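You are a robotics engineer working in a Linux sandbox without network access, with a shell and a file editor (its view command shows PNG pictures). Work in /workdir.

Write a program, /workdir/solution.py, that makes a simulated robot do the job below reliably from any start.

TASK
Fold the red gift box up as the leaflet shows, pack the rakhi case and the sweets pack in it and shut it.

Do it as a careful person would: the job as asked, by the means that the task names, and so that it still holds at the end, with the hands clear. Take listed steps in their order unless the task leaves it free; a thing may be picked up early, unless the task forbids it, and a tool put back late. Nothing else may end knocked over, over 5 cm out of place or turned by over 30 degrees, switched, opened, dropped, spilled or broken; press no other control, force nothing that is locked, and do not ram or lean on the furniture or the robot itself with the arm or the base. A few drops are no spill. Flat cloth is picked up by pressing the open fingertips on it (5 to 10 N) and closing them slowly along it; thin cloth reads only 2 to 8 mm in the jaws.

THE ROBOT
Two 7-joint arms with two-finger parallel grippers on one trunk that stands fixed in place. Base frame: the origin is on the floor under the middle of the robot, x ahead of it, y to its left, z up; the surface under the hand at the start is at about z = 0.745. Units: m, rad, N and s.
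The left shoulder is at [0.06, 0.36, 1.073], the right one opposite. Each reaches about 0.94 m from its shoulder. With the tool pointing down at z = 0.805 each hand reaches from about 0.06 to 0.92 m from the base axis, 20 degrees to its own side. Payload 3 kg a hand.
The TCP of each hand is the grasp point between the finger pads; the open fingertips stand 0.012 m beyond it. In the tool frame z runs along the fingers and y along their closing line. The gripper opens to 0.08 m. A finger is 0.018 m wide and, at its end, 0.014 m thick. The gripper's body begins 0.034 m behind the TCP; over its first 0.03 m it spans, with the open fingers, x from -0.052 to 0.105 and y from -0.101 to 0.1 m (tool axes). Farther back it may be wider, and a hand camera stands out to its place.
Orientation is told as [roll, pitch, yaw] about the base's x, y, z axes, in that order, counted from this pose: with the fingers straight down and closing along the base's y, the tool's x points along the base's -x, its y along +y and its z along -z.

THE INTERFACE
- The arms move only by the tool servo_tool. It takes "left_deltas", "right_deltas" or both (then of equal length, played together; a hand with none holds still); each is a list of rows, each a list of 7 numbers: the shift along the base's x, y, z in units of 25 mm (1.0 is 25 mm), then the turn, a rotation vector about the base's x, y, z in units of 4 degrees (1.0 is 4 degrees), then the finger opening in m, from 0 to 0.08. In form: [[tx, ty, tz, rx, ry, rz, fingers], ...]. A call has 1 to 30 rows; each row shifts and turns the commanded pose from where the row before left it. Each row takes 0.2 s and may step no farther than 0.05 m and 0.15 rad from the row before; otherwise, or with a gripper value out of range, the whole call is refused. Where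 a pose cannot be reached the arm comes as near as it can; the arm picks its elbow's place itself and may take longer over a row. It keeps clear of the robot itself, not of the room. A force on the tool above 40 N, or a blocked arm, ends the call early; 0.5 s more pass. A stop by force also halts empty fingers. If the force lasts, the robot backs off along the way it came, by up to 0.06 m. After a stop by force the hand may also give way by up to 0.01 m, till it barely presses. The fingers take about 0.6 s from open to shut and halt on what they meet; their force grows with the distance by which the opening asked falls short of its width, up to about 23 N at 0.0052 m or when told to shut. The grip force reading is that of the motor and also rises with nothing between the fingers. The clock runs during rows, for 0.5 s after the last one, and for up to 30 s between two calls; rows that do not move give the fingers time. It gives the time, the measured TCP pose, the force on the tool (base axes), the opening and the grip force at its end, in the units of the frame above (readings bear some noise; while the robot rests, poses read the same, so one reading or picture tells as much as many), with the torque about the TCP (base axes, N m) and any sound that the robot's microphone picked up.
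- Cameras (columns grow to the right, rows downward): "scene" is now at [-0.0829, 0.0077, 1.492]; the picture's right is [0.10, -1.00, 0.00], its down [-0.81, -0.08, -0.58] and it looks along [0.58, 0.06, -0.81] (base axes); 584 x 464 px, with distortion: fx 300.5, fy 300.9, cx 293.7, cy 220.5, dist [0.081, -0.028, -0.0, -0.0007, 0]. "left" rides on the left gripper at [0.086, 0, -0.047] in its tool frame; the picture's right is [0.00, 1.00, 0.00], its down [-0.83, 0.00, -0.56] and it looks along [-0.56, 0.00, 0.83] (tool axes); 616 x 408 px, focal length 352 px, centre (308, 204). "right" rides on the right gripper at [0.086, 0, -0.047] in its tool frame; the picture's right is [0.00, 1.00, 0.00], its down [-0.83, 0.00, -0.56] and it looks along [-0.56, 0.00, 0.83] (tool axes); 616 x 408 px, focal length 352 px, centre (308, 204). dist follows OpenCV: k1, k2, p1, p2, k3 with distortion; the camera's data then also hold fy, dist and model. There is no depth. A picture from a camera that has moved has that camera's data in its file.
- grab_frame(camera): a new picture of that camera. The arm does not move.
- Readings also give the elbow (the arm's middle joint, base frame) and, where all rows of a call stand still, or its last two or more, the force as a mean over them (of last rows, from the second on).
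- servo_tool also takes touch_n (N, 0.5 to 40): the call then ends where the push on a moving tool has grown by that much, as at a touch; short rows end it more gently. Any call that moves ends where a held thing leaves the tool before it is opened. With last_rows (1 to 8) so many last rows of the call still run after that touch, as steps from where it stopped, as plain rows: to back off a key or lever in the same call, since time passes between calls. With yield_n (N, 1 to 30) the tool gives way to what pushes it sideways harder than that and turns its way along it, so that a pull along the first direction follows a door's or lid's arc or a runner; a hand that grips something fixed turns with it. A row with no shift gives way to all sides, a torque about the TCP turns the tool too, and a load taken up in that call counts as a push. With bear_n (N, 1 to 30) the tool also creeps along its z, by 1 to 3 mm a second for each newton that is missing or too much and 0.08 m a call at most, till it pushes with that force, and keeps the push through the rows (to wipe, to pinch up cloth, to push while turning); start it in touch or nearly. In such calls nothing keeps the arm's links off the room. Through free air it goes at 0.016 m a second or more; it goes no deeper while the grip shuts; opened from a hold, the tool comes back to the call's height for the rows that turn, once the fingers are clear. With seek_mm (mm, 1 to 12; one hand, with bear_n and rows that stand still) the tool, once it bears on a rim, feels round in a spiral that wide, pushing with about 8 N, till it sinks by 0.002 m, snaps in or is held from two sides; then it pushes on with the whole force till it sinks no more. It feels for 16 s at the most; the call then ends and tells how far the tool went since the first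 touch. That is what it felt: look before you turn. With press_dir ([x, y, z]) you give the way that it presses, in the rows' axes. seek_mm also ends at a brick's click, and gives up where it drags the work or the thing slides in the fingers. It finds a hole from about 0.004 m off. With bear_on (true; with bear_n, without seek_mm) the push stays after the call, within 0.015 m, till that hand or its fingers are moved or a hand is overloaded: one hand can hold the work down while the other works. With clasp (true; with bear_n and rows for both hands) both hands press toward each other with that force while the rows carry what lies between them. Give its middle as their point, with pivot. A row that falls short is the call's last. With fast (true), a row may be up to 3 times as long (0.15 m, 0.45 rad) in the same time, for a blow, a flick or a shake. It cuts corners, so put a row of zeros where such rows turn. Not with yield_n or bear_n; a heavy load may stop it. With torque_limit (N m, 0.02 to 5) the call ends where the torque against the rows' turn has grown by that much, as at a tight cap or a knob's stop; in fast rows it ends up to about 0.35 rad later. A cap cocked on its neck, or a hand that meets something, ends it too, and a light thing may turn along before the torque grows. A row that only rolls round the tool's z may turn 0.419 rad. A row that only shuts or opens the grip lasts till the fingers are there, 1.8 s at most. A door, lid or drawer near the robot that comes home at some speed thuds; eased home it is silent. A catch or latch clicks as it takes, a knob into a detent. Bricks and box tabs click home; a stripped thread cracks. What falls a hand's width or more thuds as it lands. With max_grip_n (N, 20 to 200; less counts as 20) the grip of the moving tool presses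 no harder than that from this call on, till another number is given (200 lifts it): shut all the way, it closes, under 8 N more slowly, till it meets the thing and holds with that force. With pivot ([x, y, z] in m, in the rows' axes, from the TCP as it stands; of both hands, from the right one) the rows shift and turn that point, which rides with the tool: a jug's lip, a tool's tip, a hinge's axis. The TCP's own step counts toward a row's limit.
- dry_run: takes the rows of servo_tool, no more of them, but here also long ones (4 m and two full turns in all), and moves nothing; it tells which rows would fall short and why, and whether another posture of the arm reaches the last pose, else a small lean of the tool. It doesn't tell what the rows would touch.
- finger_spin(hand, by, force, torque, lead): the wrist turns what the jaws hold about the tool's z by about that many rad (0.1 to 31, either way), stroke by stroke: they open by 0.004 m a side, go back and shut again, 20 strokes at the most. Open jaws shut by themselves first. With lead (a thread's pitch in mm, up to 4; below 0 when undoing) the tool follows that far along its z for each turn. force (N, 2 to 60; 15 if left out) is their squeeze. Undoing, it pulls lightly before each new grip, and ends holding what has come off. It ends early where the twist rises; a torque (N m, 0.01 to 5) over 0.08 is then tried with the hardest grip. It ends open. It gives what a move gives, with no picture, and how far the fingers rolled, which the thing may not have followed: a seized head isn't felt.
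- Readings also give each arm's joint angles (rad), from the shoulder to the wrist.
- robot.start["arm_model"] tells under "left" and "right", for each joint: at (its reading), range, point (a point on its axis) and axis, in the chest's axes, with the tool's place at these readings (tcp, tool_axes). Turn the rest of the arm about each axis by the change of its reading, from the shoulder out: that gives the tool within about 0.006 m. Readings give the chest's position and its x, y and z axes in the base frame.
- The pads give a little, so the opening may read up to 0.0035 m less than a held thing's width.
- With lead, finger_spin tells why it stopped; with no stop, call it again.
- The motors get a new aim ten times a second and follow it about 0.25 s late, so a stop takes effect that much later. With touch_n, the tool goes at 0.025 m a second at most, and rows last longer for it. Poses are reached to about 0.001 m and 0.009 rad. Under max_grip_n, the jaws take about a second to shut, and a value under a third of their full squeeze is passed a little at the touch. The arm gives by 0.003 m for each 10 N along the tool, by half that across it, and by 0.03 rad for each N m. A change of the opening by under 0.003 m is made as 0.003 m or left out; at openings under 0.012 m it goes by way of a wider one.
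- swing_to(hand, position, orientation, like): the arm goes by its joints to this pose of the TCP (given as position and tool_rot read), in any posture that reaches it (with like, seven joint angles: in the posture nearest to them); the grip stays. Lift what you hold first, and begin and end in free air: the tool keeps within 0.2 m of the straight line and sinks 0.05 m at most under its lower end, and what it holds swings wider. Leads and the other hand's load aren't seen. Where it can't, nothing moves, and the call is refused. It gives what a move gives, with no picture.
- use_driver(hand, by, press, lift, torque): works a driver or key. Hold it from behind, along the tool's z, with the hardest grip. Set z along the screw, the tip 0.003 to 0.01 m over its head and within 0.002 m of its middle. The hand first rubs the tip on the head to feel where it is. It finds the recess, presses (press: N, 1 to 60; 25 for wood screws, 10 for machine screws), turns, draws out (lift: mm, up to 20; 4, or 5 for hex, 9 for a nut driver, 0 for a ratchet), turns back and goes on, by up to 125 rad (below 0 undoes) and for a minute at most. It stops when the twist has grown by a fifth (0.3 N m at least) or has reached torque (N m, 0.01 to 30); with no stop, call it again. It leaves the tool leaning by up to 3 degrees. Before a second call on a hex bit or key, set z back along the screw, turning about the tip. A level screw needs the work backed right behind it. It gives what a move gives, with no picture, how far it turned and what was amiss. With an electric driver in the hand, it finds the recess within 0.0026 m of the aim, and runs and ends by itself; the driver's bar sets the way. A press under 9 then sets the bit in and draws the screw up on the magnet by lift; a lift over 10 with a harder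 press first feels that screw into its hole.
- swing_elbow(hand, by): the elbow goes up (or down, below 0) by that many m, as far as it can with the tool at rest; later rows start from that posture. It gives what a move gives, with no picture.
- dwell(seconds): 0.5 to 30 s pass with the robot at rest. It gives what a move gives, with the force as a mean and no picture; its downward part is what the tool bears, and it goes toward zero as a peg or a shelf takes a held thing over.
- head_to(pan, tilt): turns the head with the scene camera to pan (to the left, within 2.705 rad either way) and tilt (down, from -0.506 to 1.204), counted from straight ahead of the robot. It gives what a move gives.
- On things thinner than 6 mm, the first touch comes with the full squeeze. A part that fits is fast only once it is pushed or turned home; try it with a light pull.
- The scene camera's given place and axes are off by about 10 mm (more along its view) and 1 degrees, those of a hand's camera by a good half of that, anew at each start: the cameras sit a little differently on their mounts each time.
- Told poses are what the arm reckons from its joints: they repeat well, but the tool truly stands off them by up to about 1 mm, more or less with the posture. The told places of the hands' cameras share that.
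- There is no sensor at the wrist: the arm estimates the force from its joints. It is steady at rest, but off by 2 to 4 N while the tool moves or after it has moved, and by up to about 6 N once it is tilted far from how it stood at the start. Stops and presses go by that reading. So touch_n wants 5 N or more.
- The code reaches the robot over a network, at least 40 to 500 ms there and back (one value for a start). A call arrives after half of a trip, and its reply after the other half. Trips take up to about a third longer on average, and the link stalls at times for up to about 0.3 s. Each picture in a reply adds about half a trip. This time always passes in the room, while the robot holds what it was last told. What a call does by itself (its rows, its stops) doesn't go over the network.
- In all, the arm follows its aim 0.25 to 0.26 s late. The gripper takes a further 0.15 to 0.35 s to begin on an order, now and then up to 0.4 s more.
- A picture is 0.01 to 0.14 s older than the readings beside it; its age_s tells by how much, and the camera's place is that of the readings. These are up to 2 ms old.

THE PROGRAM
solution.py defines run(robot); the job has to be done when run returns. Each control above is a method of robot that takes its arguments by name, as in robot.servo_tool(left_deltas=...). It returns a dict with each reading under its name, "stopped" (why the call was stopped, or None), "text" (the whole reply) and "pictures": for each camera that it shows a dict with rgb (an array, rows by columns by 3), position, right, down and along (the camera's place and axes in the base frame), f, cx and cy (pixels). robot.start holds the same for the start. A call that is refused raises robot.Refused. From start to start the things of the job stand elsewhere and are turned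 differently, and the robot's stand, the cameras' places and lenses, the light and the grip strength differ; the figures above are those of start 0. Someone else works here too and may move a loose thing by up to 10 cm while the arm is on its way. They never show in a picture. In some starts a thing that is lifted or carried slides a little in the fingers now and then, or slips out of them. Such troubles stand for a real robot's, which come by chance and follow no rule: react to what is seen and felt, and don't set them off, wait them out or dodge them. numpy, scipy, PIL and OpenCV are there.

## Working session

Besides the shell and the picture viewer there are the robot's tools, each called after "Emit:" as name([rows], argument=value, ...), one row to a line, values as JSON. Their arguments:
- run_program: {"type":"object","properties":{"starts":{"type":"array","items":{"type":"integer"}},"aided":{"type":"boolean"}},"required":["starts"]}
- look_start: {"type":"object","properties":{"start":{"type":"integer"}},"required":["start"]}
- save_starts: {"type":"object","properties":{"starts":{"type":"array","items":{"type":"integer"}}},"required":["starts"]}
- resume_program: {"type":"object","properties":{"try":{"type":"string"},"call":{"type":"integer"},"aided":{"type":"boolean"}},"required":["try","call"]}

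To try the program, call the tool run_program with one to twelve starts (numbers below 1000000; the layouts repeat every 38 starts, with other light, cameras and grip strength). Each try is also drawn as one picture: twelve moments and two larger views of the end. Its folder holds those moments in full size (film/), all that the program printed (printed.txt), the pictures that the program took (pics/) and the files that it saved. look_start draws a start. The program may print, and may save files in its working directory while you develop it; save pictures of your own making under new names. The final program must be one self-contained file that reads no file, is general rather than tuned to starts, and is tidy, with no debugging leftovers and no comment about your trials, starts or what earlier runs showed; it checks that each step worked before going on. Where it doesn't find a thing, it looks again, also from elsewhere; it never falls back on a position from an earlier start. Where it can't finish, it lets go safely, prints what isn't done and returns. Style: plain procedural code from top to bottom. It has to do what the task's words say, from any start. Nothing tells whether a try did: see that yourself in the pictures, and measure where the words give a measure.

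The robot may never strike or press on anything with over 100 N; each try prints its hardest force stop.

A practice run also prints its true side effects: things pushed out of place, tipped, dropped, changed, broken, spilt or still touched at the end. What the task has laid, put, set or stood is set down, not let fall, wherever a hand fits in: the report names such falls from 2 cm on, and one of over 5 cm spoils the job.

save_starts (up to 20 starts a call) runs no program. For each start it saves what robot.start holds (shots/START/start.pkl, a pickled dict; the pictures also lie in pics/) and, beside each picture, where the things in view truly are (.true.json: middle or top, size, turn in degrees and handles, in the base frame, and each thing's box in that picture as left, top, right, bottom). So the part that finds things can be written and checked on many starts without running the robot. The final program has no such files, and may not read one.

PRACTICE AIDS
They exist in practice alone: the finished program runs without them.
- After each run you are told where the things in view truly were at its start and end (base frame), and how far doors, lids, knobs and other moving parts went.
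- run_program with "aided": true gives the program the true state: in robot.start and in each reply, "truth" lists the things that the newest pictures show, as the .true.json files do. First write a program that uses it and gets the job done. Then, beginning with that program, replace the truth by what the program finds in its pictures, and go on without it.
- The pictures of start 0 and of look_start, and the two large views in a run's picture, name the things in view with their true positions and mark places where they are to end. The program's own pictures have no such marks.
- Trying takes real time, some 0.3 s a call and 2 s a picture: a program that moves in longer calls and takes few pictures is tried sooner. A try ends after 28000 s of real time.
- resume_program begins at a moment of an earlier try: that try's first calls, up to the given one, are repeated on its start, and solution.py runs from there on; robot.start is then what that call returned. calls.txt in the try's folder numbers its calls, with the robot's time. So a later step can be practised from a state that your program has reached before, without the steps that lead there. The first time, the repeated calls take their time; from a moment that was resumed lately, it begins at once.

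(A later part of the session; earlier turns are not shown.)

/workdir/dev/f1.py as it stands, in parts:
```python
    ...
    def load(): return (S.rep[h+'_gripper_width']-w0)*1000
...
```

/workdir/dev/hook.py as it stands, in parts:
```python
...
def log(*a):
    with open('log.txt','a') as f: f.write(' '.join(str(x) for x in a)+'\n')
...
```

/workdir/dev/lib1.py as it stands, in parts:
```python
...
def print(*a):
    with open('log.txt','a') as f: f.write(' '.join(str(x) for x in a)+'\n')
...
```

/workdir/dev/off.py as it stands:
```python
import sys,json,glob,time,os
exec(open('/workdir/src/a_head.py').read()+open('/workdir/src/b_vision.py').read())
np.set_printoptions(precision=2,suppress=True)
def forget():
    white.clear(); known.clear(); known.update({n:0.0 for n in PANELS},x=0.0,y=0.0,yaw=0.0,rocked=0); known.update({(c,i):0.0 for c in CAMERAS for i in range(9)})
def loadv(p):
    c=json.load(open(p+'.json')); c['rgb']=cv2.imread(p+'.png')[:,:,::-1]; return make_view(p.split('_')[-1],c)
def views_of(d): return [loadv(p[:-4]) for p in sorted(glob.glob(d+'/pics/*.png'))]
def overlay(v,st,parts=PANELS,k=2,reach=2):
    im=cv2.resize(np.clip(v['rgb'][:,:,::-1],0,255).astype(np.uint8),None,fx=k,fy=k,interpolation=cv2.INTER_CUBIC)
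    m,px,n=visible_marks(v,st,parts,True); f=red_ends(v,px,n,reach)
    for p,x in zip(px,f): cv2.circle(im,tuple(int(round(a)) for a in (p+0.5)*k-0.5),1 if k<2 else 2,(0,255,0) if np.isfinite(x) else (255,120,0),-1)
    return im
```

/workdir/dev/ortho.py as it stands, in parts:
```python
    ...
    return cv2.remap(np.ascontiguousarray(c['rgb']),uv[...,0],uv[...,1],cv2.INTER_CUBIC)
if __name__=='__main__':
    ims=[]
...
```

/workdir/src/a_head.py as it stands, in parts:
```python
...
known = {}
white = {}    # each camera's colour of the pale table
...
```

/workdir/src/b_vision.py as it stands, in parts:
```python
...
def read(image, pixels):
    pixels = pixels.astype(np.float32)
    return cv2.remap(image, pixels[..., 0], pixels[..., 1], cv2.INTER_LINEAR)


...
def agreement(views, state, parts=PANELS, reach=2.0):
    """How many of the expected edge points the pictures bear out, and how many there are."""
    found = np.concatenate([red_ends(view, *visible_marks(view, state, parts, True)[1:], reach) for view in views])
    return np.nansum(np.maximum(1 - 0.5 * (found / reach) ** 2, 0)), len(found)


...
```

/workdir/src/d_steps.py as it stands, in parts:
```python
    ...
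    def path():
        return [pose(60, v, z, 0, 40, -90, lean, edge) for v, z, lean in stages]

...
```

```bash
cd /workdir && f(){ sed -E 's/  +/ /g; s/\[ /[/g' runs/077_start$1/log.txt | awk "/^== step $2 /{p=1} /^== step $3 /{p=0} p" | cut -c1-${4:-190}; }; echo 11; f 11 9 12 | head -50; echo; echo 6; f 6 10 12 | head -20
```

```text
11
== step 9 fold_flap t=891 call=424 BW=33 LW=95 RW=97
#439 t=924 survey ok=0.90 box(474,60,-180) err(0.4,-0.2,-0.1) BW=33 LID=-0/-1 0.7s
 STOP #449 fold<fold_on_lid stopped in row 2 (right hand): the force on the tool passed its limit at 47 N (t [0.64, 0.71, 0.18, 1.94, -0.24, 0.52, -0.6] [0.07, 0.41, 0.21, 2.57, 0.61, 0.15, 
FAIL #449 RuntimeError('stopped in row 2 (right hand): the force on the tool passed its limit at 47 N (the readings are from after the stop); the commanded pose is now the measured one')
#455 t=954 survey ok=0.92 box(474,60,-180) err(0.1,1.4,-0.1) TILT33 BW=33 LID=-1/-0 FL=0 0.4s
#469 t=985 survey ok=0.88 box(442,1,-90) err(2.2,0.3,0.3) BW=35/34 LID=-1/-1 FL=0/13 0.7s
== step 9 fold_flap t=985 call=469 
#483 t=1014 survey ok=0.83 box(476,60,-180) err(0.5,0.0,0.4) BW=34 LID=-1/-1 FL=0/13 0.7s
 #490 glance right [0. -1.4 0. ] box(477,59,-180) err(0.6,-0.1,0.3) TILT33
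#502 t=1058 survey ok=0.90 box(475,59,-180) err(0.9,1.0,0.2) TILT33 BW=33 LID=0 FL=63/63 0.6s
 #504 glance right [1.3 -0.3 -0.1] box(476,59,-180) err(2.2,0.7,0.1) TILT33
#522 t=1106 survey ok=0.91 box(442,-0,-90) err(0.8,0.7,0.2) BW=38/38 LID=-0/-1 0.8s
== step 10 pack_all t=1106 call=522 IW=96 BW=38 FL=63
 #524 pack left rakhi case None 
 STOP #537 carry<put_in_tray stopped in row 15 (left hand): the held thing left the tool; the commanded pose [0.22, 0.39, 0.47, 2.37, -0.42, 0.45, -0.52] [0.32, -0.29, -0.18, 2.44, -0.06, 0.
#543 t=1144 survey ok=0.84 box(442,-0,-90) err(0.6,0.9,0.1) BW=38/38 LID=-0/-1 0.7s
 #545 pack left rakhi case None 
 #553 pack left rakhi case None 
 #565 pack left rakhi case None 
#585 t=1216 survey ok=0.11 box(435,18,-100) err(6.7,-165.8,-0.6) BW=38/39 LID=-0/-0 0.9s
#585 t=1216 survey ok=0.01 box(424,-17,-85) err(11.5,-199.5,13.7) BW=38/39 LID=9/-0 0.4s
#585 t=1216 survey ok=0.01 box(498,42,-75) err(70.1,-142.0,23.6) BW=56/39 LID=-0/-0 0.7s
#585 t=1216 survey ok=0.04 box(456,14,-55) err(40.7,-161.1,44.0) BW=39/39 LID=14/-0 0.4s
#592 t=1226 survey ok=0.92 box(429,184,-100) err(1.4,0.5,-0.5) BW=39/39 LID=-0/-0 0.8s
#604 t=1248 survey ok=0.90 box(442,-0,-90) err(0.8,0.7,0.0) BW=39/39 LID=-0/-0 0.7s
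 #606 pack left rakhi case None 
 #614 pack left rakhi case None 
 #626 pack left rakhi case None 
FAIL #632 RuntimeError('the rakhi case cannot be gripped')
#638 t=1302 survey ok=0.92 box(442,-0,-90) err(1.0,0.7,-0.0) BW=39/39 LID=0/-0 0.7s
== step 10 pack_all t=1302 call=638 WT=83
 #640 pack left rakhi case None 
 #648 pack left rakhi case None 
 #660 pack left rakhi case None 
FAIL #666 RuntimeError('the rakhi case cannot be gripped')
#672 t=1355 survey ok=0.91 box(442,-0,-90) err(0.8,0.6,-0.0) BW=39/39 LID=0/-0 0.7s
== step 10 pack_all t=1355 call=672 
 #674 pack left rakhi case None 
 #682 pack left rakhi case None 
 #694 pack left rakhi case None 
FAIL #700 RuntimeError('the rakhi case cannot be gripped')
#706 t=1408 survey ok=0.91 box(442,-0,-90) err(0.9,0.6,-0.0) BW=39/39 LID=0/-0 0.7s
== step 10 pack_all t=1408 call=706 
 #708 pack left rakhi case None 
 #716 pack left rakhi case None 
 #728 pack left rakhi case None 
#748 t=1482 survey ok=0.00 box(442,-0,-90) err(-39.1,-343.4,34.0) BW=60/39 LID=10/-0 0.5s
#748 t=1482 survey ok=0.00 box(442,-0,-90) err(-23.0,-343.4,34.0) BW=39/39 LID=15/-0 0.2s
#748 t=1482 survey ok=0.00 box(417,50,-76) err(-64.1,-293.4,48.0) BW=46/39 LID=0/-0 0.5s
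#748 t=1482 survey ok=0.01 box(488,50,-76) err(22.9,-289.3,47.9) BW=39/39 LID=15/-0 0.2s

6
== step 10 pack_all t=1042 call=520 WT=81 IW=98 BW=37 FL=62
 #522 pack left rakhi case None 
#542 t=1082 survey ok=0.91 box(400,-1,-90) err(-0.1,-0.2,0.0) WT=90/81 IW=90/98 BW=38/37 LID=-0/-0 0.7s
#551 t=1098 survey ok=0.91 box(400,-1,-90) err(-0.2,-0.3,0.0) WT=90/81 IW=90/98 BW=38/37 LID=-0/-0 0.7s
 STOP #560 glide<pick stopped in row 3 (left hand): the force on the tool passed its limit at 43 N (th [0.58, 0.35, 0.25, 2.44, -0.16, 0.38, -0.37] [0.35, -0.29, -0.21, 2.44, -0.07, 0.99, -1
FAIL #560 RuntimeError('stopped in row 3 (left hand): the force on the tool passed its limit at 43 N (the readings are from after the stop); the commanded pose is now the measured one')
#566 t=1122 survey ok=0.92 box(399,-1,-90) err(-0.2,-0.1,-0.2) BW=38/37 LID=-0/-0 0.7s
== step 10 pack_all t=1122 call=566 WT=93 IW=86
 STOP #575 glide<pick stopped in row 3 (left hand): the force on the tool passed its limit at 45 N (th [0.52, 0.36, 0.3, 2.44, -0.19, 0.38, -0.35] [0.34, -0.29, -0.2, 2.44, -0.07, 0.98, -1.3
FAIL #575 RuntimeError('stopped in row 3 (left hand): the force on the tool passed its limit at 45 N (the readings are from after the stop); the commanded pose is now the measured one')
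#581 t=1146 survey ok=0.92 box(398,-2,-90) err(-0.1,0.4,-0.4) BW=38/37 LID=-0/-1 0.7s
== step 10 pack_all t=1146 call=581 
 STOP #590 glide<pick stopped in row 3 (left hand): the force on the tool passed its limit at 46 N (th [0.47, 0.36, 0.35, 2.44, -0.24, 0.38, -0.31] [0.33, -0.29, -0.18, 2.44, -0.07, 0.98, -1
FAIL #590 RuntimeError('stopped in row 3 (left hand): the force on the tool passed its limit at 46 N (the readings are from after the stop); the commanded pose is now the measured one')
#596 t=1172 survey ok=0.90 box(398,-1,-90) err(-0.3,0.6,-0.4) BW=37/37 LID=-0/-1 0.7s
== step 10 pack_all t=1172 call=596 
 STOP #605 glide<pick stopped in row 3 (left hand): the force on the tool passed its limit at 43 N (th [0.44, 0.36, 0.37, 2.45, -0.28, 0.38, -0.28] [0.32, -0.29, -0.17, 2.44, -0.06, 0.98, -1
FAIL #605 RuntimeError('stopped in row 3 (left hand): the force on the tool passed its limit at 43 N (the readings are from after the stop); the commanded pose is now the measured one')
END t=1192 box(398,-1,-90) err(-0.3,0.6,0.6) LS=90 RS=90 LFE=90 RFE=90 LBE=87 RBE=89 FW=89 WT=94 IW=85 BW=37 LID=-1 LW=93 RW=95 FL=62 edge 299.0
```

View /workdir/runs/077_start11/film.png

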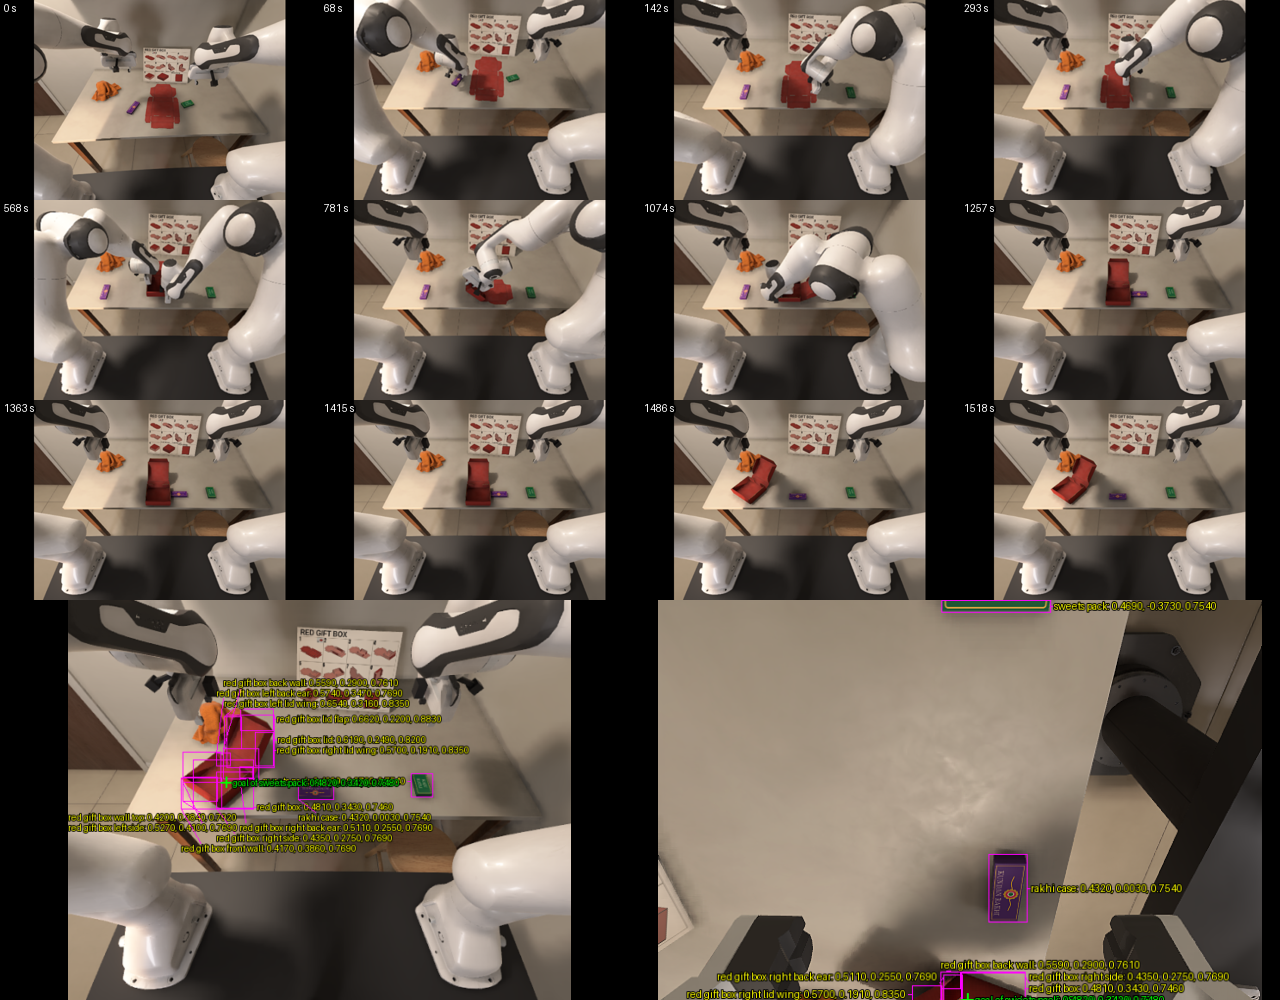

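```bash
cd /workdir && cat dev/mont.py; sed -n 522,562p runs/077_start11/calls.txt | tr '\n' ';' | cut -c1-1800; echo; ls runs/077_start11/pics | grep png | wc -l; ls runs/077_start11/pics | grep png | sed -n '120,160p' | tr '\n' ' '
```

```text
import sys,cv2,numpy as np
d=sys.argv[1]; ims=[cv2.imread(f'{d}/pics/{n}.png') for n in sys.argv[2:]]
ims=[cv2.resize(i,(500,int(500*408/616))) for i in ims]
for i,n in zip(ims,sys.argv[2:]): cv2.putText(i,n,(5,18),0,0.6,(255,255,0),2)
while len(ims)%3: ims.append(ims[0]*0)
cv2.imwrite('/tmp/m.png',np.vstack([np.hstack(ims[i:i+3]) for i in range(0,len(ims),3)]))
522 1106.9 s grab_frame;523 1110.3 s servo_tool;524 1110.6 s grab_frame;525 1113.8 s servo_tool;526 1114.1 s grab_frame;527 1118.1 s servo_tool;528 1118.4 s grab_frame;529 1120.2 s servo_tool;530 1120.4 s grab_frame;531 1122.0 s servo_tool;532 1123.9 s servo_tool;533 1126.0 s servo_tool;534 1127.2 s servo_tool;535 1132.4 s servo_tool;536 1132.7 s grab_frame;537 1136.5 s servo_tool;538 1138.3 s servo_tool;539 1140.1 s servo_tool;540 1142.4 s servo_tool;541 1144.2 s swing_to;542 1144.5 s grab_frame;543 1145.0 s grab_frame;544 1148.5 s servo_tool;545 1148.8 s grab_frame;546 1152.0 s servo_tool;547 1152.2 s grab_frame;548 1155.0 s servo_tool;549 1155.3 s grab_frame;550 1158.5 s servo_tool;551 1158.7 s grab_frame;552 1163.4 s servo_tool;553 1163.7 s grab_frame;554 1166.4 s servo_tool;555 1166.7 s grab_frame;556 1170.0 s servo_tool;557 1170.3 s grab_frame;558 1171.9 s servo_tool;559 1172.2 s grab_frame;560 1174.6 s servo_tool;561 1174.9 s grab_frame;562 1176.2 s servo_tool;

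223
598_right.png 600_left.png 602_scene.png 604_left.png 606_left.png 608_left.png 610_scene.png 612_left.png 614_left.png 616_left.png 618_left.png 620_left.png 622_scene.png 624_left.png 626_left.png 632_left.png 639_left.png 640_right.png 642_scene.png 643_left.png 644_right.png 646_left.png 647_right.png 649_right.png 658_left.png 659_right.png 661_left.png 663_scene.png 665_left.png 667_left.png 669_left.png 671_scene.png 673_left.png 675_left.png 677_left.png 679_left.png 681_left.png 683_scene.png 685_left.png 687_left.png 692_left.png 
```

```bash
cd /workdir && sed -n 520,562p runs/077_start6/calls.txt | tr '\n' ';' | cut -c1-1800; echo; ls runs/077_start6/pics | grep png | sed -n '110,160p' | tr '\n' ' '; cat runs/077_start6/pics/$(ls runs/077_start6/pics | grep json | sed -n 120p) | head -c 600
```

```text
520 1042.3 s grab_frame;521 1045.8 s servo_tool;522 1046.0 s grab_frame;523 1049.0 s servo_tool;524 1049.2 s grab_frame;525 1053.0 s servo_tool;526 1053.2 s grab_frame;527 1055.0 s servo_tool;528 1055.2 s grab_frame;529 1056.6 s servo_tool;530 1058.3 s servo_tool;531 1060.4 s servo_tool;532 1061.5 s servo_tool;533 1066.4 s servo_tool;534 1066.6 s grab_frame;535 1070.8 s servo_tool;536 1074.2 s servo_tool;537 1076.0 s servo_tool;538 1077.7 s servo_tool;539 1080.4 s servo_tool;540 1082.2 s swing_to;541 1082.4 s grab_frame;542 1082.7 s grab_frame;543 1086.1 s servo_tool;544 1086.3 s grab_frame;545 1088.5 s servo_tool;546 1090.4 s servo_tool;547 1093.1 s servo_tool;548 1094.8 s servo_tool;549 1097.9 s servo_tool;550 1098.1 s grab_frame;551 1098.4 s grab_frame;552 1102.4 s servo_tool;553 1102.6 s grab_frame;554 1106.4 s servo_tool;555 1106.6 s grab_frame;556 1110.4 s servo_tool;557 1110.6 s grab_frame;558 1112.2 s servo_tool;559 1112.4 s grab_frame;560 1114.0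 s servo_tool;561 1115.5 s servo_tool;562 1117.2 s servo_tool;

553_right.png 555_right.png 573_left.png 574_right.png 576_left.png 578_scene.png 580_left.png 582_left.png 588_left.png 595_left.png 596_right.png 598_left.png 604_left.png 605_right.png 607_left.png 610_scene.png 612_left.png 614_left.png 620_left.png 621_right.png 623_left.png 625_scene.png 627_left.png 629_left.png 635_left.png 636_right.png 638_left.png 640_scene.png 642_left.png 644_left.png 650_left.png 651_right.png 653_left.png 655_scene.png 657_left.png 659_left.png {"position": [0.499, -0.2281, 1.0446], "right": [-1.0, 0.0008, -0.0015], "down": [-0.0002, 0.8249, 0.5653], "along": [0.0017, 0.5653, -0.8249], "f": 352.3, "cx": 308.0, "cy": 204.0, "age_s": 0.114}
```

```bash
cd /workdir && cat > dev/pm.py <<'E'
"""pm.py RUNDIR call... -> /tmp/m.png (pictures by call number)"""
import sys,cv2,numpy as np,glob,os
def pics_by_call(d):
    calls=[int(l.split()[0]) for l in open(d+'/calls.txt') if 'grab_frame' in l]
    ps=sorted(glob.glob(d+'/pics/*.png'),key=lambda p:int(os.path.basename(p).split('_')[0]))
    return dict(zip(calls[::-1],ps[::-1])),len(calls),len(ps)
if __name__=='__main__':
    m,a,b=pics_by_call(sys.argv[1]); print(a,b)
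    ims=[]
    for c in sys.argv[2:]:
        p=m[int(c)]; i=cv2.resize(cv2.imread(p),(500,331)); cv2.putText(i,c+' '+os.path.basename(p),(5,18),0,0.6,(255,255,0),2); ims.append(i)
    while len(ims)%3: ims.append(ims[0]*0)
    cv2.imwrite('/tmp/m.png',np.vstack([np.hstack(ims[i:i+3]) for i in range(0,len(ims),3)]))
E
python3 dev/pm.py runs/077_start11 536 542 543 545 547 549; cp /tmp/m.png /tmp/m1.png; python3 dev/pm.py runs/077_start6 534 541 544 550 553 559
```

```text
220 223
142 145
```

View /tmp/m1.png

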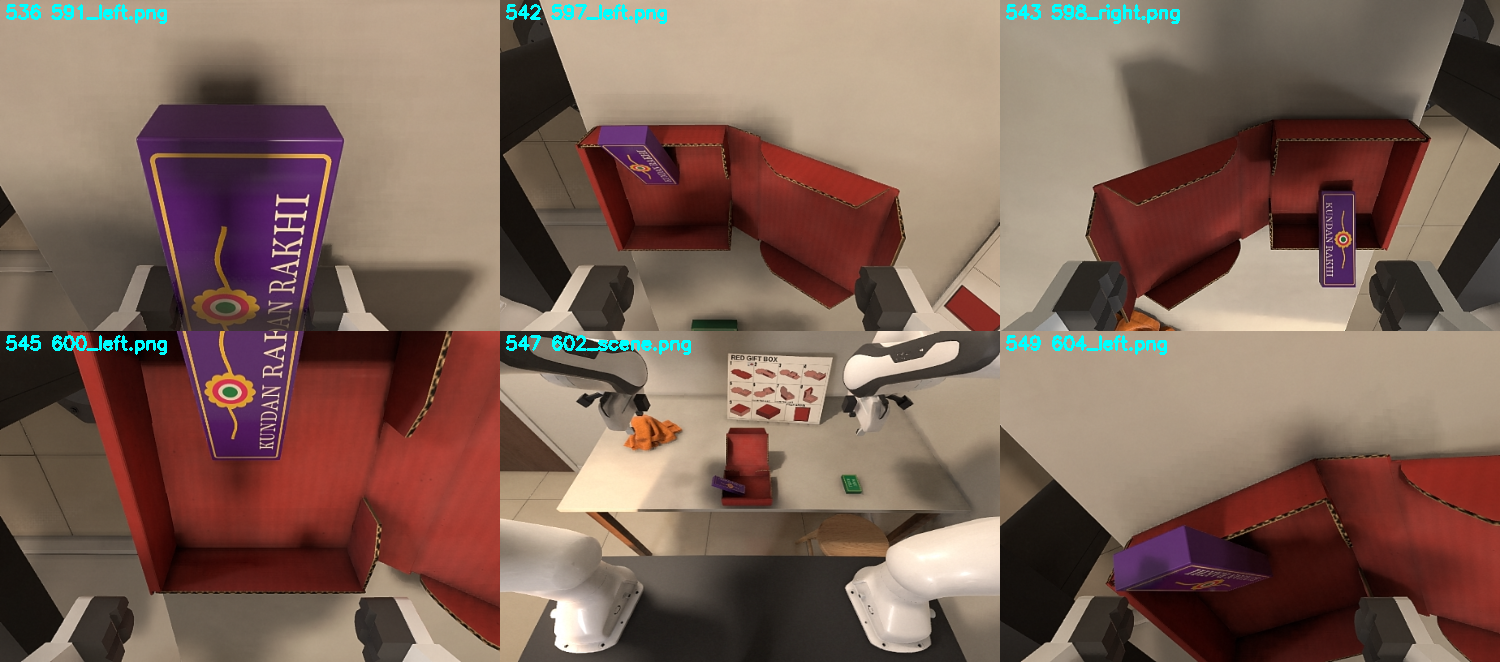

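View /tmp/m.png

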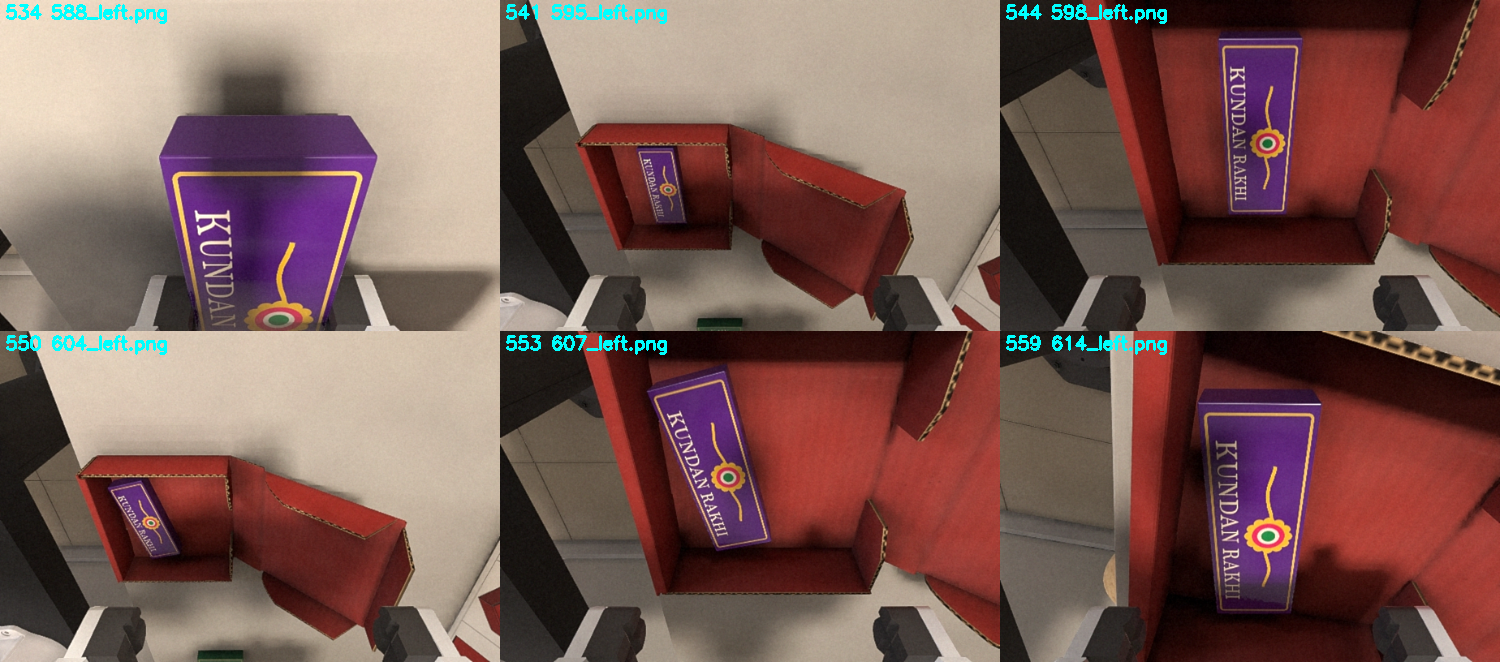

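```bash
cd /workdir && cat > dev/st.sh <<'E'
# st.sh RUNDIRprefix fromstep tostep [width]
sed -E 's/  +/ /g; s/\[ /[/g' /workdir/runs/$1/log.txt | awk "/^== step $2 /{p=1} /^== step $3 /{p=0} p" | cut -c1-${4:-170}
E
echo 12; bash dev/st.sh 077_start12 9 10; echo 2;  bash dev/st.sh 077_start2 9 10; echo 9; bash dev/st.sh 077_start9 7 10; echo 8; bash dev/st.sh 077_start8 5 6; echo 6; bash dev/st.sh 077_start6 5 6;  echo 12; bash dev/st.sh 077_start12 5 7; python3 -c "
import pickle,glob
s=pickle.load(open(sorted(glob.glob('shots/*/start.pkl'))[0],'rb'));print([j['range'] for j in s['arm_model']['right']['joints']] if 'joints' in s['arm_model']['right'] else s['arm_model']['right'])"
```

```text
12
== step 9 fold_flap t=940 call=483 BW=33 LW=95 RW=96
#498 t=970 survey ok=0.88 box(475,59,-180) err(-0.1,-1.0,-0.1) BW=34 LID=-0/-1 0.7s
#517 t=1013 survey ok=0.76 box(473,59,-180) err(0.5,0.4,-0.1) TILT33 BW=33 LID=3 FL=16/62 0.6s
#517 t=1013 survey ok=0.30 box(475,49,-182) err(3.4,2.2,-2.3) TILT33 BW=9 LID=0 FL=50/62 0.8s
#517 t=1013 survey ok=0.76 box(473,59,180) err(0.5,0.4,-0.1) TILT33 BW=33 LID=3 FL=16/62 0.5s
#517 t=1013 survey ok=0.27 box(467,32,184) err(-4.6,-14.7,3.8) TILT33 BW=15 LID=-0 FL=50/62 0.8s
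FAIL #524 RuntimeError('the box has moved')
#530 t=1039 survey ok=0.85 box(471,59,180) err(0.0,-0.4,-0.3) TILT33 BW=33 LID=0/-0 FL=0/62 0.5s
#544 t=1068 survey ok=0.82 box(440,-0,-90) err(1.1,-0.1,0.1) BW=34/34 LID=-0/-1 FL=0/62 0.8s
== step 9 fold_flap t=1068 call=544 WT=87 IW=92 FL=62
#558 t=1097 survey ok=0.79 box(477,57,-180) err(0.6,-0.6,-0.2) BW=34 LID=-0/-1 FL=0/62 0.7s
#558 t=1097 survey ok=0.12 box(478,77,-181) err(1.7,10.2,-0.8) BW=29 LID=14/-1 FL=0/62 0.3s
#558 t=1097 survey ok=0.79 box(477,57,-180) err(0.6,-0.6,-0.2) BW=34 LID=-0/-1 FL=0/62 0.7s
#558 t=1097 survey ok=0.08 box(497,0,171) err(19.2,-68.7,-9.1) BW=33 LID=14/-1 FL=0/62 0.3s
#577 t=1142 survey ok=0.88 box(475,57,-180) err(-0.4,0.7,-0.3) TILT33 BW=33 LID=1 FL=62/62 0.6s
#597 t=1188 survey ok=0.89 box(440,-1,-90) err(1.1,0.1,-0.5) BW=38/38 LID=0/-0 0.7s
2
== step 9 fold_flap t=884 call=439 BW=33 LW=97 RW=95
 #441 glance right [-2.3 0.8 -0.2] box(396,-0,-90) err(-2.3,-0.1,-0.4) TILT33
#454 t=915 survey ok=0.87 box(439,57,-180) err(0.3,-1.7,-0.3) BW=33 LID=-0/-1 0.7s
#473 t=958 survey ok=0.74 box(437,57,-180) err(-0.8,-0.3,-0.1) TILT33 BW=33 LID=3 FL=55/61 0.5s
#473 t=958 survey ok=0.08 box(444,42,-186) err(5.6,-4.1,-6.1) TILT33 BW=31 LID=8 FL=12/61 0.8s
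#473 t=958 survey ok=0.74 box(437,57,180) err(-0.8,-0.3,-0.1) TILT33 BW=33 LID=3 FL=55/61 0.5s
#473 t=958 survey ok=0.20 box(432,17,186) err(-6.1,-29.5,6.0) TILT33 BW=27 LID=-3 FL=40/61 0.8s
 STOP #486 swing<tip_box stopped in row 3 (right hand): the force on the tool changed by as much as was a [0.26, -0.28, -0.12, 2.44, -0.04, 0.98, -1.4] [1.18, 0.66, -0.21
#493 t=1007 survey ok=0.85 box(402,-1,-90) err(-0.1,-1.4,-0.1) BW=37/38 LID=2/-1 0.8s
9
== step 7 raise_back t=690 call=364 WT=85 IW=94 LW=18 RW=18 FL=12
 #366 glance right [-0.1 1.7 -0.1] box(438,2,-89) err(0.4,0.9,-0.1)
 STOP #373 swing<tip_box stopped in row 23 (right hand): the arm was blocked (forearm on something outsid [0.36, -0.29, -0.22, 2.44, -0.07, 0.98, -1.38] [-0.94, 1.51, 1.3
 NOTE #373 swing<tip_box the right forearm leant on something, up to 27 N [0.36, -0.29, -0.22, 2.44, -0.07, 0.98, -1.38] [-0.94, 1.51, 1.39, 2.53, 0.86, -0.03, -0.97]
#382 t=734 survey ok=0.88 box(441,-1,-90) err(1.0,-1.2,0.0) BW=27/27 LID=-1/-1 0.6s
== step 8 fold_wings t=734 call=382 BW=27
#401 t=778 survey ok=0.04 box(442,-2,-91) err(10.7,-0.9,-0.7) BW=26/26 LID=-4/-1 RW=60/95 0.5s
#401 t=778 survey ok=0.90 box(439,-2,-90) err(1.1,-0.7,0.2) BW=26/26 LID=-1/-1 RW=95/95 0.8s
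#420 t=822 survey ok=0.04 box(440,-1,-91) err(9.8,-1.6,-1.3) BW=25/26 LID=6/-1 LW=60/96 0.5s
#420 t=822 survey ok=0.89 box(437,-1,-90) err(0.5,-1.4,0.1) BW=27/26 LID=-1/-1 LW=96/96 0.9s
== step 9 fold_flap t=822 call=420 LW=96 RW=94
#434 t=850 survey ok=0.94 box(473,58,-180) err(-0.6,-0.9,0.2) BW=26 LID=-1/-1 0.7s
 #441 glance right [0.4 3.3 0.2] box(474,61,-180) err(-0.3,1.7,0.4) TILT25
#453 t=890 survey ok=0.25 box(478,68,-184) err(5.3,4.0,-4.1) BW=22 LID=10/-0 FL=52/64 0.5s
#453 t=890 survey ok=0.92 box(471,57,-180) err(-0.7,-1.8,0.3) BW=26 LID=-1/-0 FL=66/64 0.8s
 STOP #461 swing<tip_box stopped in row 22 (right hand): the arm was blocked; the commanded pose is now t [0.18, -0.28, -0.04, 2.44, -0.01, 0.98, -1.43] [-0.94, 1.52, 1.1
 NOTE #461 swing<tip_box the right forearm leant on something, up to 45 N [0.18, -0.28, -0.04, 2.44, -0.01, 0.98, -1.43] [-0.94, 1.52, 1.12, 2.57, -0.68, -0.1, 0.34]
 NOTE #462 swing<tip_box the right forearm leant on something, up to 11 N [0.18, -0.28, -0.04, 2.44, -0.01, 0.98, -1.43] [0.61, 0.69, 0.29, 1.96, -0.3, 0.48, 1.1]
#471 t=930 survey ok=0.90 box(440,-2,-90) err(0.6,-0.5,0.0) BW=29/28 LID=-1/-1 0.7s
8
== step 5 roll_front t=490 call=231 LFE=83 RFE=86 LBE=85 RBE=87
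#253 t=530 survey ok=0.89 box(463,-3,-91) err(-0.1,-0.9,0.6) FW=13/13 WT=1/1 IW=1/0 1.0s
 STOP #275 jaws<press_tabs_home stopped in row 1 (left hand): the force on the tool passed its limit at 40 N (th [0.66, 0.28, 0.07, 2.56, -0.08, 0.3, -0.8] [0.22, 0.45, 0
FAIL #275 RuntimeError('stopped in row 1 (left hand): the force on the tool passed its limit at 40 N (the readings are from after the stop); the commanded pose is now the
 NOTE #278 glide<travel heard: thud
#283 t=594 survey ok=0.10 box(472,12,-98) err(13.0,80.2,-0.4) LS=65/88 RS=65/89 FW=48/51 WT=60/55 IW=60/62 1.0s
#283 t=594 survey ok=0.94 box(460,-69,-98) err(1.1,-1.1,-0.2) LS=89/88 RS=89/89 FW=49/51 WT=58/55 IW=60/62 1.0s
#295 t=618 survey ok=0.92 box(462,-1,-90) err(1.1,-1.2,0.6) RS=90/89 0.2s
== step 5 roll_front t=618 call=295 LFE=86 FW=51 WT=55 IW=62
 #301 elbow travel<approach r out=-120 q=[-0.4 -0.4 1.4 2.9 -0.4 0.1 -0.2]
 #302 glance right [0.5 1.5 0.1] box(463,0,-90) err(1.9,0.2,0.6)
 STOP #311 lift_off<roll_over stopped in row 5 (right hand): the held thing left the tool; the commanded pose [0.41, 0.6, 0.14, 2.16, 0.35, 0.3, -1.38] [-1.76, -0.49, 2.6
FAIL #311 RuntimeError('stopped in row 5 (right hand): the held thing left the tool; the commanded pose is now the measured one')
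#318 t=665 survey ok=0.93 box(463,-2,-90) err(0.9,-0.5,0.0) LS=89/89 RS=89/89 FW=88/90 WT=90/71 IW=90/105 1.1s
#330 t=686 survey ok=0.93 box(402,-1,-90) err(1.2,-0.8,-0.0) WT=90/70 IW=90/108 BW=0/-0 LID=-0/0 0.6s
== step 5 roll_front t=686 call=330 LFE=90 RFE=90 FW=90 WT=70 IW=108
 NOTE #343 jaws<press_tabs_home heard: click, click
#351 t=722 survey ok=0.92 box(400,-1,-90) err(0.5,-0.9,0.3) LS=89/89 RS=89/89 FW=88/89 WT=90/86 IW=90/93 1.0s
6
== step 5 roll_front t=508 call=256 LFE=84 RFE=84 LBE=88 RBE=90
#278 t=545 survey ok=0.88 box(454,-12,-86) err(-0.4,-0.1,-0.1) FW=14/14 WT=1/1 IW=1/-0 0.9s
 NOTE #288 roll_over<roll_front right hand out of reach, approached as far as the arm can: row 12 (row 12: the arm would meet the other arm; short by 0.005 m and 0.035 ra
FAIL #288 RuntimeError('a hand could not reach its place')
#296 t=582 survey ok=0.48 box(478,-9,-83) err(-8.9,-0.6,0.0) LS=86/86 RS=86/86 FW=54/50 WT=-1/20 IW=29/1 1.1s
#296 t=582 survey ok=0.87 box(487,-8,-83) err(-0.2,0.5,0.0) LS=86/86 RS=86/86 FW=48/50 WT=12/20 IW=12/1 1.1s
== step 5 roll_front t=582 call=296 LS=86 RS=86 FW=50 WT=20
 #303 glance right [-3.2 0.6 -0.2] box(484,-8,-83) err(-3.4,0.4,-0.1)
 NOTE #319 jaws<press_tabs_home heard: click, click
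#329 t=649 survey ok=0.90 box(484,-8,-83) err(-0.3,0.9,-0.0) LS=90/90 RS=90/90 RFE=82/90 FW=88/89 WT=90/86 IW=90/93 1.1s
12
== step 5 roll_front t=467 call=235 LFE=83 RFE=85 LBE=87 RBE=88
 STOP #246 jaws<pinch stopped in row 2 (left hand): the force on the tool passed its limit at 40 N (th [0.67, 0.41, 0.07, 2.56, -0.16, 0.18, -0.68] [0.35, 0.64, 0.17, 1.9
FAIL #246 RuntimeError('stopped in row 2 (left hand): the force on the tool passed its limit at 40 N (the readings are from after the stop); the commanded pose is now the
#252 t=494 survey ok=0.88 box(514,-6,-90) err(0.8,-0.2,-0.0) LS=89/89 RS=90/90 FW=0/-0 WT=0/0 IW=1 1.1s
== step 5 roll_front t=494 call=252 
 STOP #263 jaws<pinch stopped in row 1 (left hand): the force on the tool passed its limit at 40 N (th [0.7, 0.41, 0.05, 2.54, -0.13, 0.18, -0.7] [0.33, 0.65, 0.18, 1.97,
FAIL #263 RuntimeError('stopped in row 1 (left hand): the force on the tool passed its limit at 40 N (the readings are from after the stop); the commanded pose is now the
#269 t=522 survey ok=0.88 box(518,-6,-90) err(0.9,-0.1,0.1) LS=89/88 RS=90/90 FW=0/-0 WT=1/0 IW=1 1.2s
== step 5 roll_front t=522 call=269 
#291 t=560 survey ok=0.87 box(519,-8,-89) err(0.8,-0.6,-0.3) FW=14/14 WT=1/1 IW=1/1 1.0s
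 NOTE #314 jaws<press_tabs_home heard: click, click
#324 t=628 survey ok=0.88 box(516,-7,-89) err(0.7,-0.0,-0.2) LS=91/90 RS=90/90 LFE=83/90 FW=87/89 WT=90/86 IW=90/93 1.0s
== step 6 crease_lid t=628 call=324 LFE=90 RFE=90 FW=89 WT=86 IW=93
#336 t=647 survey ok=0.89 box(442,-0,-90) err(0.5,-0.1,-0.1) LFE=83/90 BW=0/-0 LID=-0/0 0.6s
#358 t=686 survey ok=0.91 box(442,-0,-90) err(0.9,-0.3,-0.1) LFE=83/90 RW=18/19 0.3s
 #366 glance right [1.7 0.4 0.1] box(443,-0,-90) err(1.1,-0.2,0.0)
 STOP #370 swing<tip_box stopped in row 7 (left hand): the held thing left the tool; the commanded pose i [0.16, 0.21, 0.54, 2.5, 0.04, 0.61, -0.91] [0.26, 0.96, 0.19, 1.
 STOP #374 swing<tip_box stopped in row 2 (left hand): the force on the tool changed by as much as was as [0.3, 0.29, 0.4, 2.57, -0.22, 0.35, -0.67] [0.24, 0.66, 0.2, 1.5
#379 t=720 survey ok=0.90 box(441,-0,-90) err(0.9,-0.1,0.3) LFE=83/90 FL=0/0 0.3s
 #387 glance right [2. 0.2 0.1] box(442,-0,-90) err(1.3,-0.2,0.4)
#402 t=765 survey ok=0.90 box(442,-0,-89) err(0.9,-0.4,-0.4) LFE=83/90 FL=15/15 0.3s
 #410 glance left [1.2 -0.2 0.2] box(442,-0,-89) err(0.3,-0.2,-0.4)
#425 t=804 survey ok=0.90 box(443,0,-90) err(1.3,0.0,0.3) LFE=83/90 LW=18/18 0.3s
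{'at': [0.40369, -0.11467, 0.09582, 2.21517, 0.01274, 1.04057, 0.49201], 'range': [[-2.86234, 2.86234], [-1.72788, 1.72788], [-2.86234, 2.86234], [0.10472, 3.03687], [-2.86234, 2.86234], [-0.57596, 3.12414], [-3.64774, 2.07694]], 'point': [[0.06, -0.36, 0.0], [0.06, -0.36, 0.0], [0.0268, -0.3742, 0.3139], [0.0987, -0.3349, 0.3233], [0.4269, -0.1576, 0.2003], [0.4269, -0.1576, 0.2003], [0.5044, -0.116, 0.0933]], 'axis': [[0.0, 0.0, 1.0], [-0.3928, 0.9196, 0.0], [-0.1052, -0.0449, 0.9934], [-0.4784, 0.8781, -0.0109], [0.7602, 0.4079, -0.5056], [-0.4728, 0.8812, 0.0], [0.0001, 0.0, -1.0]], 'slides': [False, False, False, False, False, False, False], 'tcp': [0.5044, -0.116, -0.0067], 'tool_axes': [[-1.0, -0.0005, -0.0001], [-0.0005, 1.0, 0.0], [0.0001, 0.0, -1.0]]}
```

```bash
cd /workdir && cat > dev/ov.py <<'E'
exec(open('/workdir/dev/off.py').read()); exec(open('/workdir/dev/pm.py').read().split("if __name__")[0])
def load(d,step,nth=-1):
    r=[eval(l)[1] for l in open(d+'/states.txt') if eval(l)[0]==step][nth]; forget(); known.update(r[0]); white.update({k:np.array(v) for k,v in r[1].items()})
def vs(d,*calls):
    m=pics_by_call(d)[0]; return [loadv(m[c][:-4]) for c in calls]
E
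python3 - <<'E'
exec(open('/workdir/dev/ov.py').read())
ims=[]
for d,c,p in (('runs/077_start12',(516,517),(473,59)),('runs/077_start2',(472,473),(437,57))):
    load(d,9,0); V=vs(d,*c); st={**known,'x':p[0],'y':p[1],'yaw':-180,'rocked':1,'flap':62}
    ims.append(np.hstack([overlay(v,st,k=1.25) for v in V]))
    print([(a,*np.round(agreement(V,{**st,'flap':a},['flap']),0)) for a in range(0,100,5)])
cv2.imwrite('/tmp/m.png',np.vstack(ims))
E
```

```text
[(0, np.float64(3.0), np.float64(64.0)), (5, np.float64(4.0), np.float64(64.0)), (10, np.float64(5.0), np.float64(64.0)), (15, np.float64(6.0), np.float64(64.0)), (20, np.float64(7.0), np.float64(64.0)), (25, np.float64(8.0), np.float64(64.0)), (30, np.float64(19.0), np.float64(64.0)), (35, np.float64(26.0), np.float64(64.0)), (40, np.float64(29.0), np.float64(64.0)), (45, np.float64(31.0), np.float64(64.0)), (50, np.float64(32.0), np.float64(64.0)), (55, np.float64(33.0), np.float64(64.0)), (60, np.float64(40.0), np.float64(64.0)), (65, np.float64(27.0), np.float64(32.0)), (70, np.float64(20.0), np.float64(32.0)), (75, np.float64(32.0), np.float64(75.0)), (80, np.float64(32.0), np.float64(75.0)), (85, np.float64(31.0), np.float64(75.0)), (90, np.float64(31.0), np.float64(75.0)), (95, np.float64(31.0), np.float64(75.0))]
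[(0, np.float64(4.0), np.float64(64.0)), (5, np.float64(4.0), np.float64(64.0)), (10, np.float64(5.0), np.float64(64.0)), (15, np.float64(6.0), np.float64(64.0)), (20, np.float64(6.0), np.float64(64.0)), (25, np.float64(7.0), np.float64(64.0)), (30, np.float64(8.0), np.float64(64.0)), (35, np.float64(21.0), np.float64(64.0)), (40, np.float64(26.0), np.float64(64.0)), (45, np.float64(30.0), np.float64(64.0)), (50, np.float64(32.0), np.float64(64.0)), (55, np.float64(33.0), np.float64(64.0)), (60, np.float64(43.0), np.float64(64.0)), (65, np.float64(23.0), np.float64(32.0)), (70, np.float64(11.0), np.float64(32.0)), (75, np.float64(11.0), np.float64(32.0)), (80, np.float64(22.0), np.float64(75.0)), (85, np.float64(22.0), np.float64(75.0)), (90, np.float64(21.0), np.float64(75.0)), (95, np.float64(19.0), np.float64(75.0))]
```

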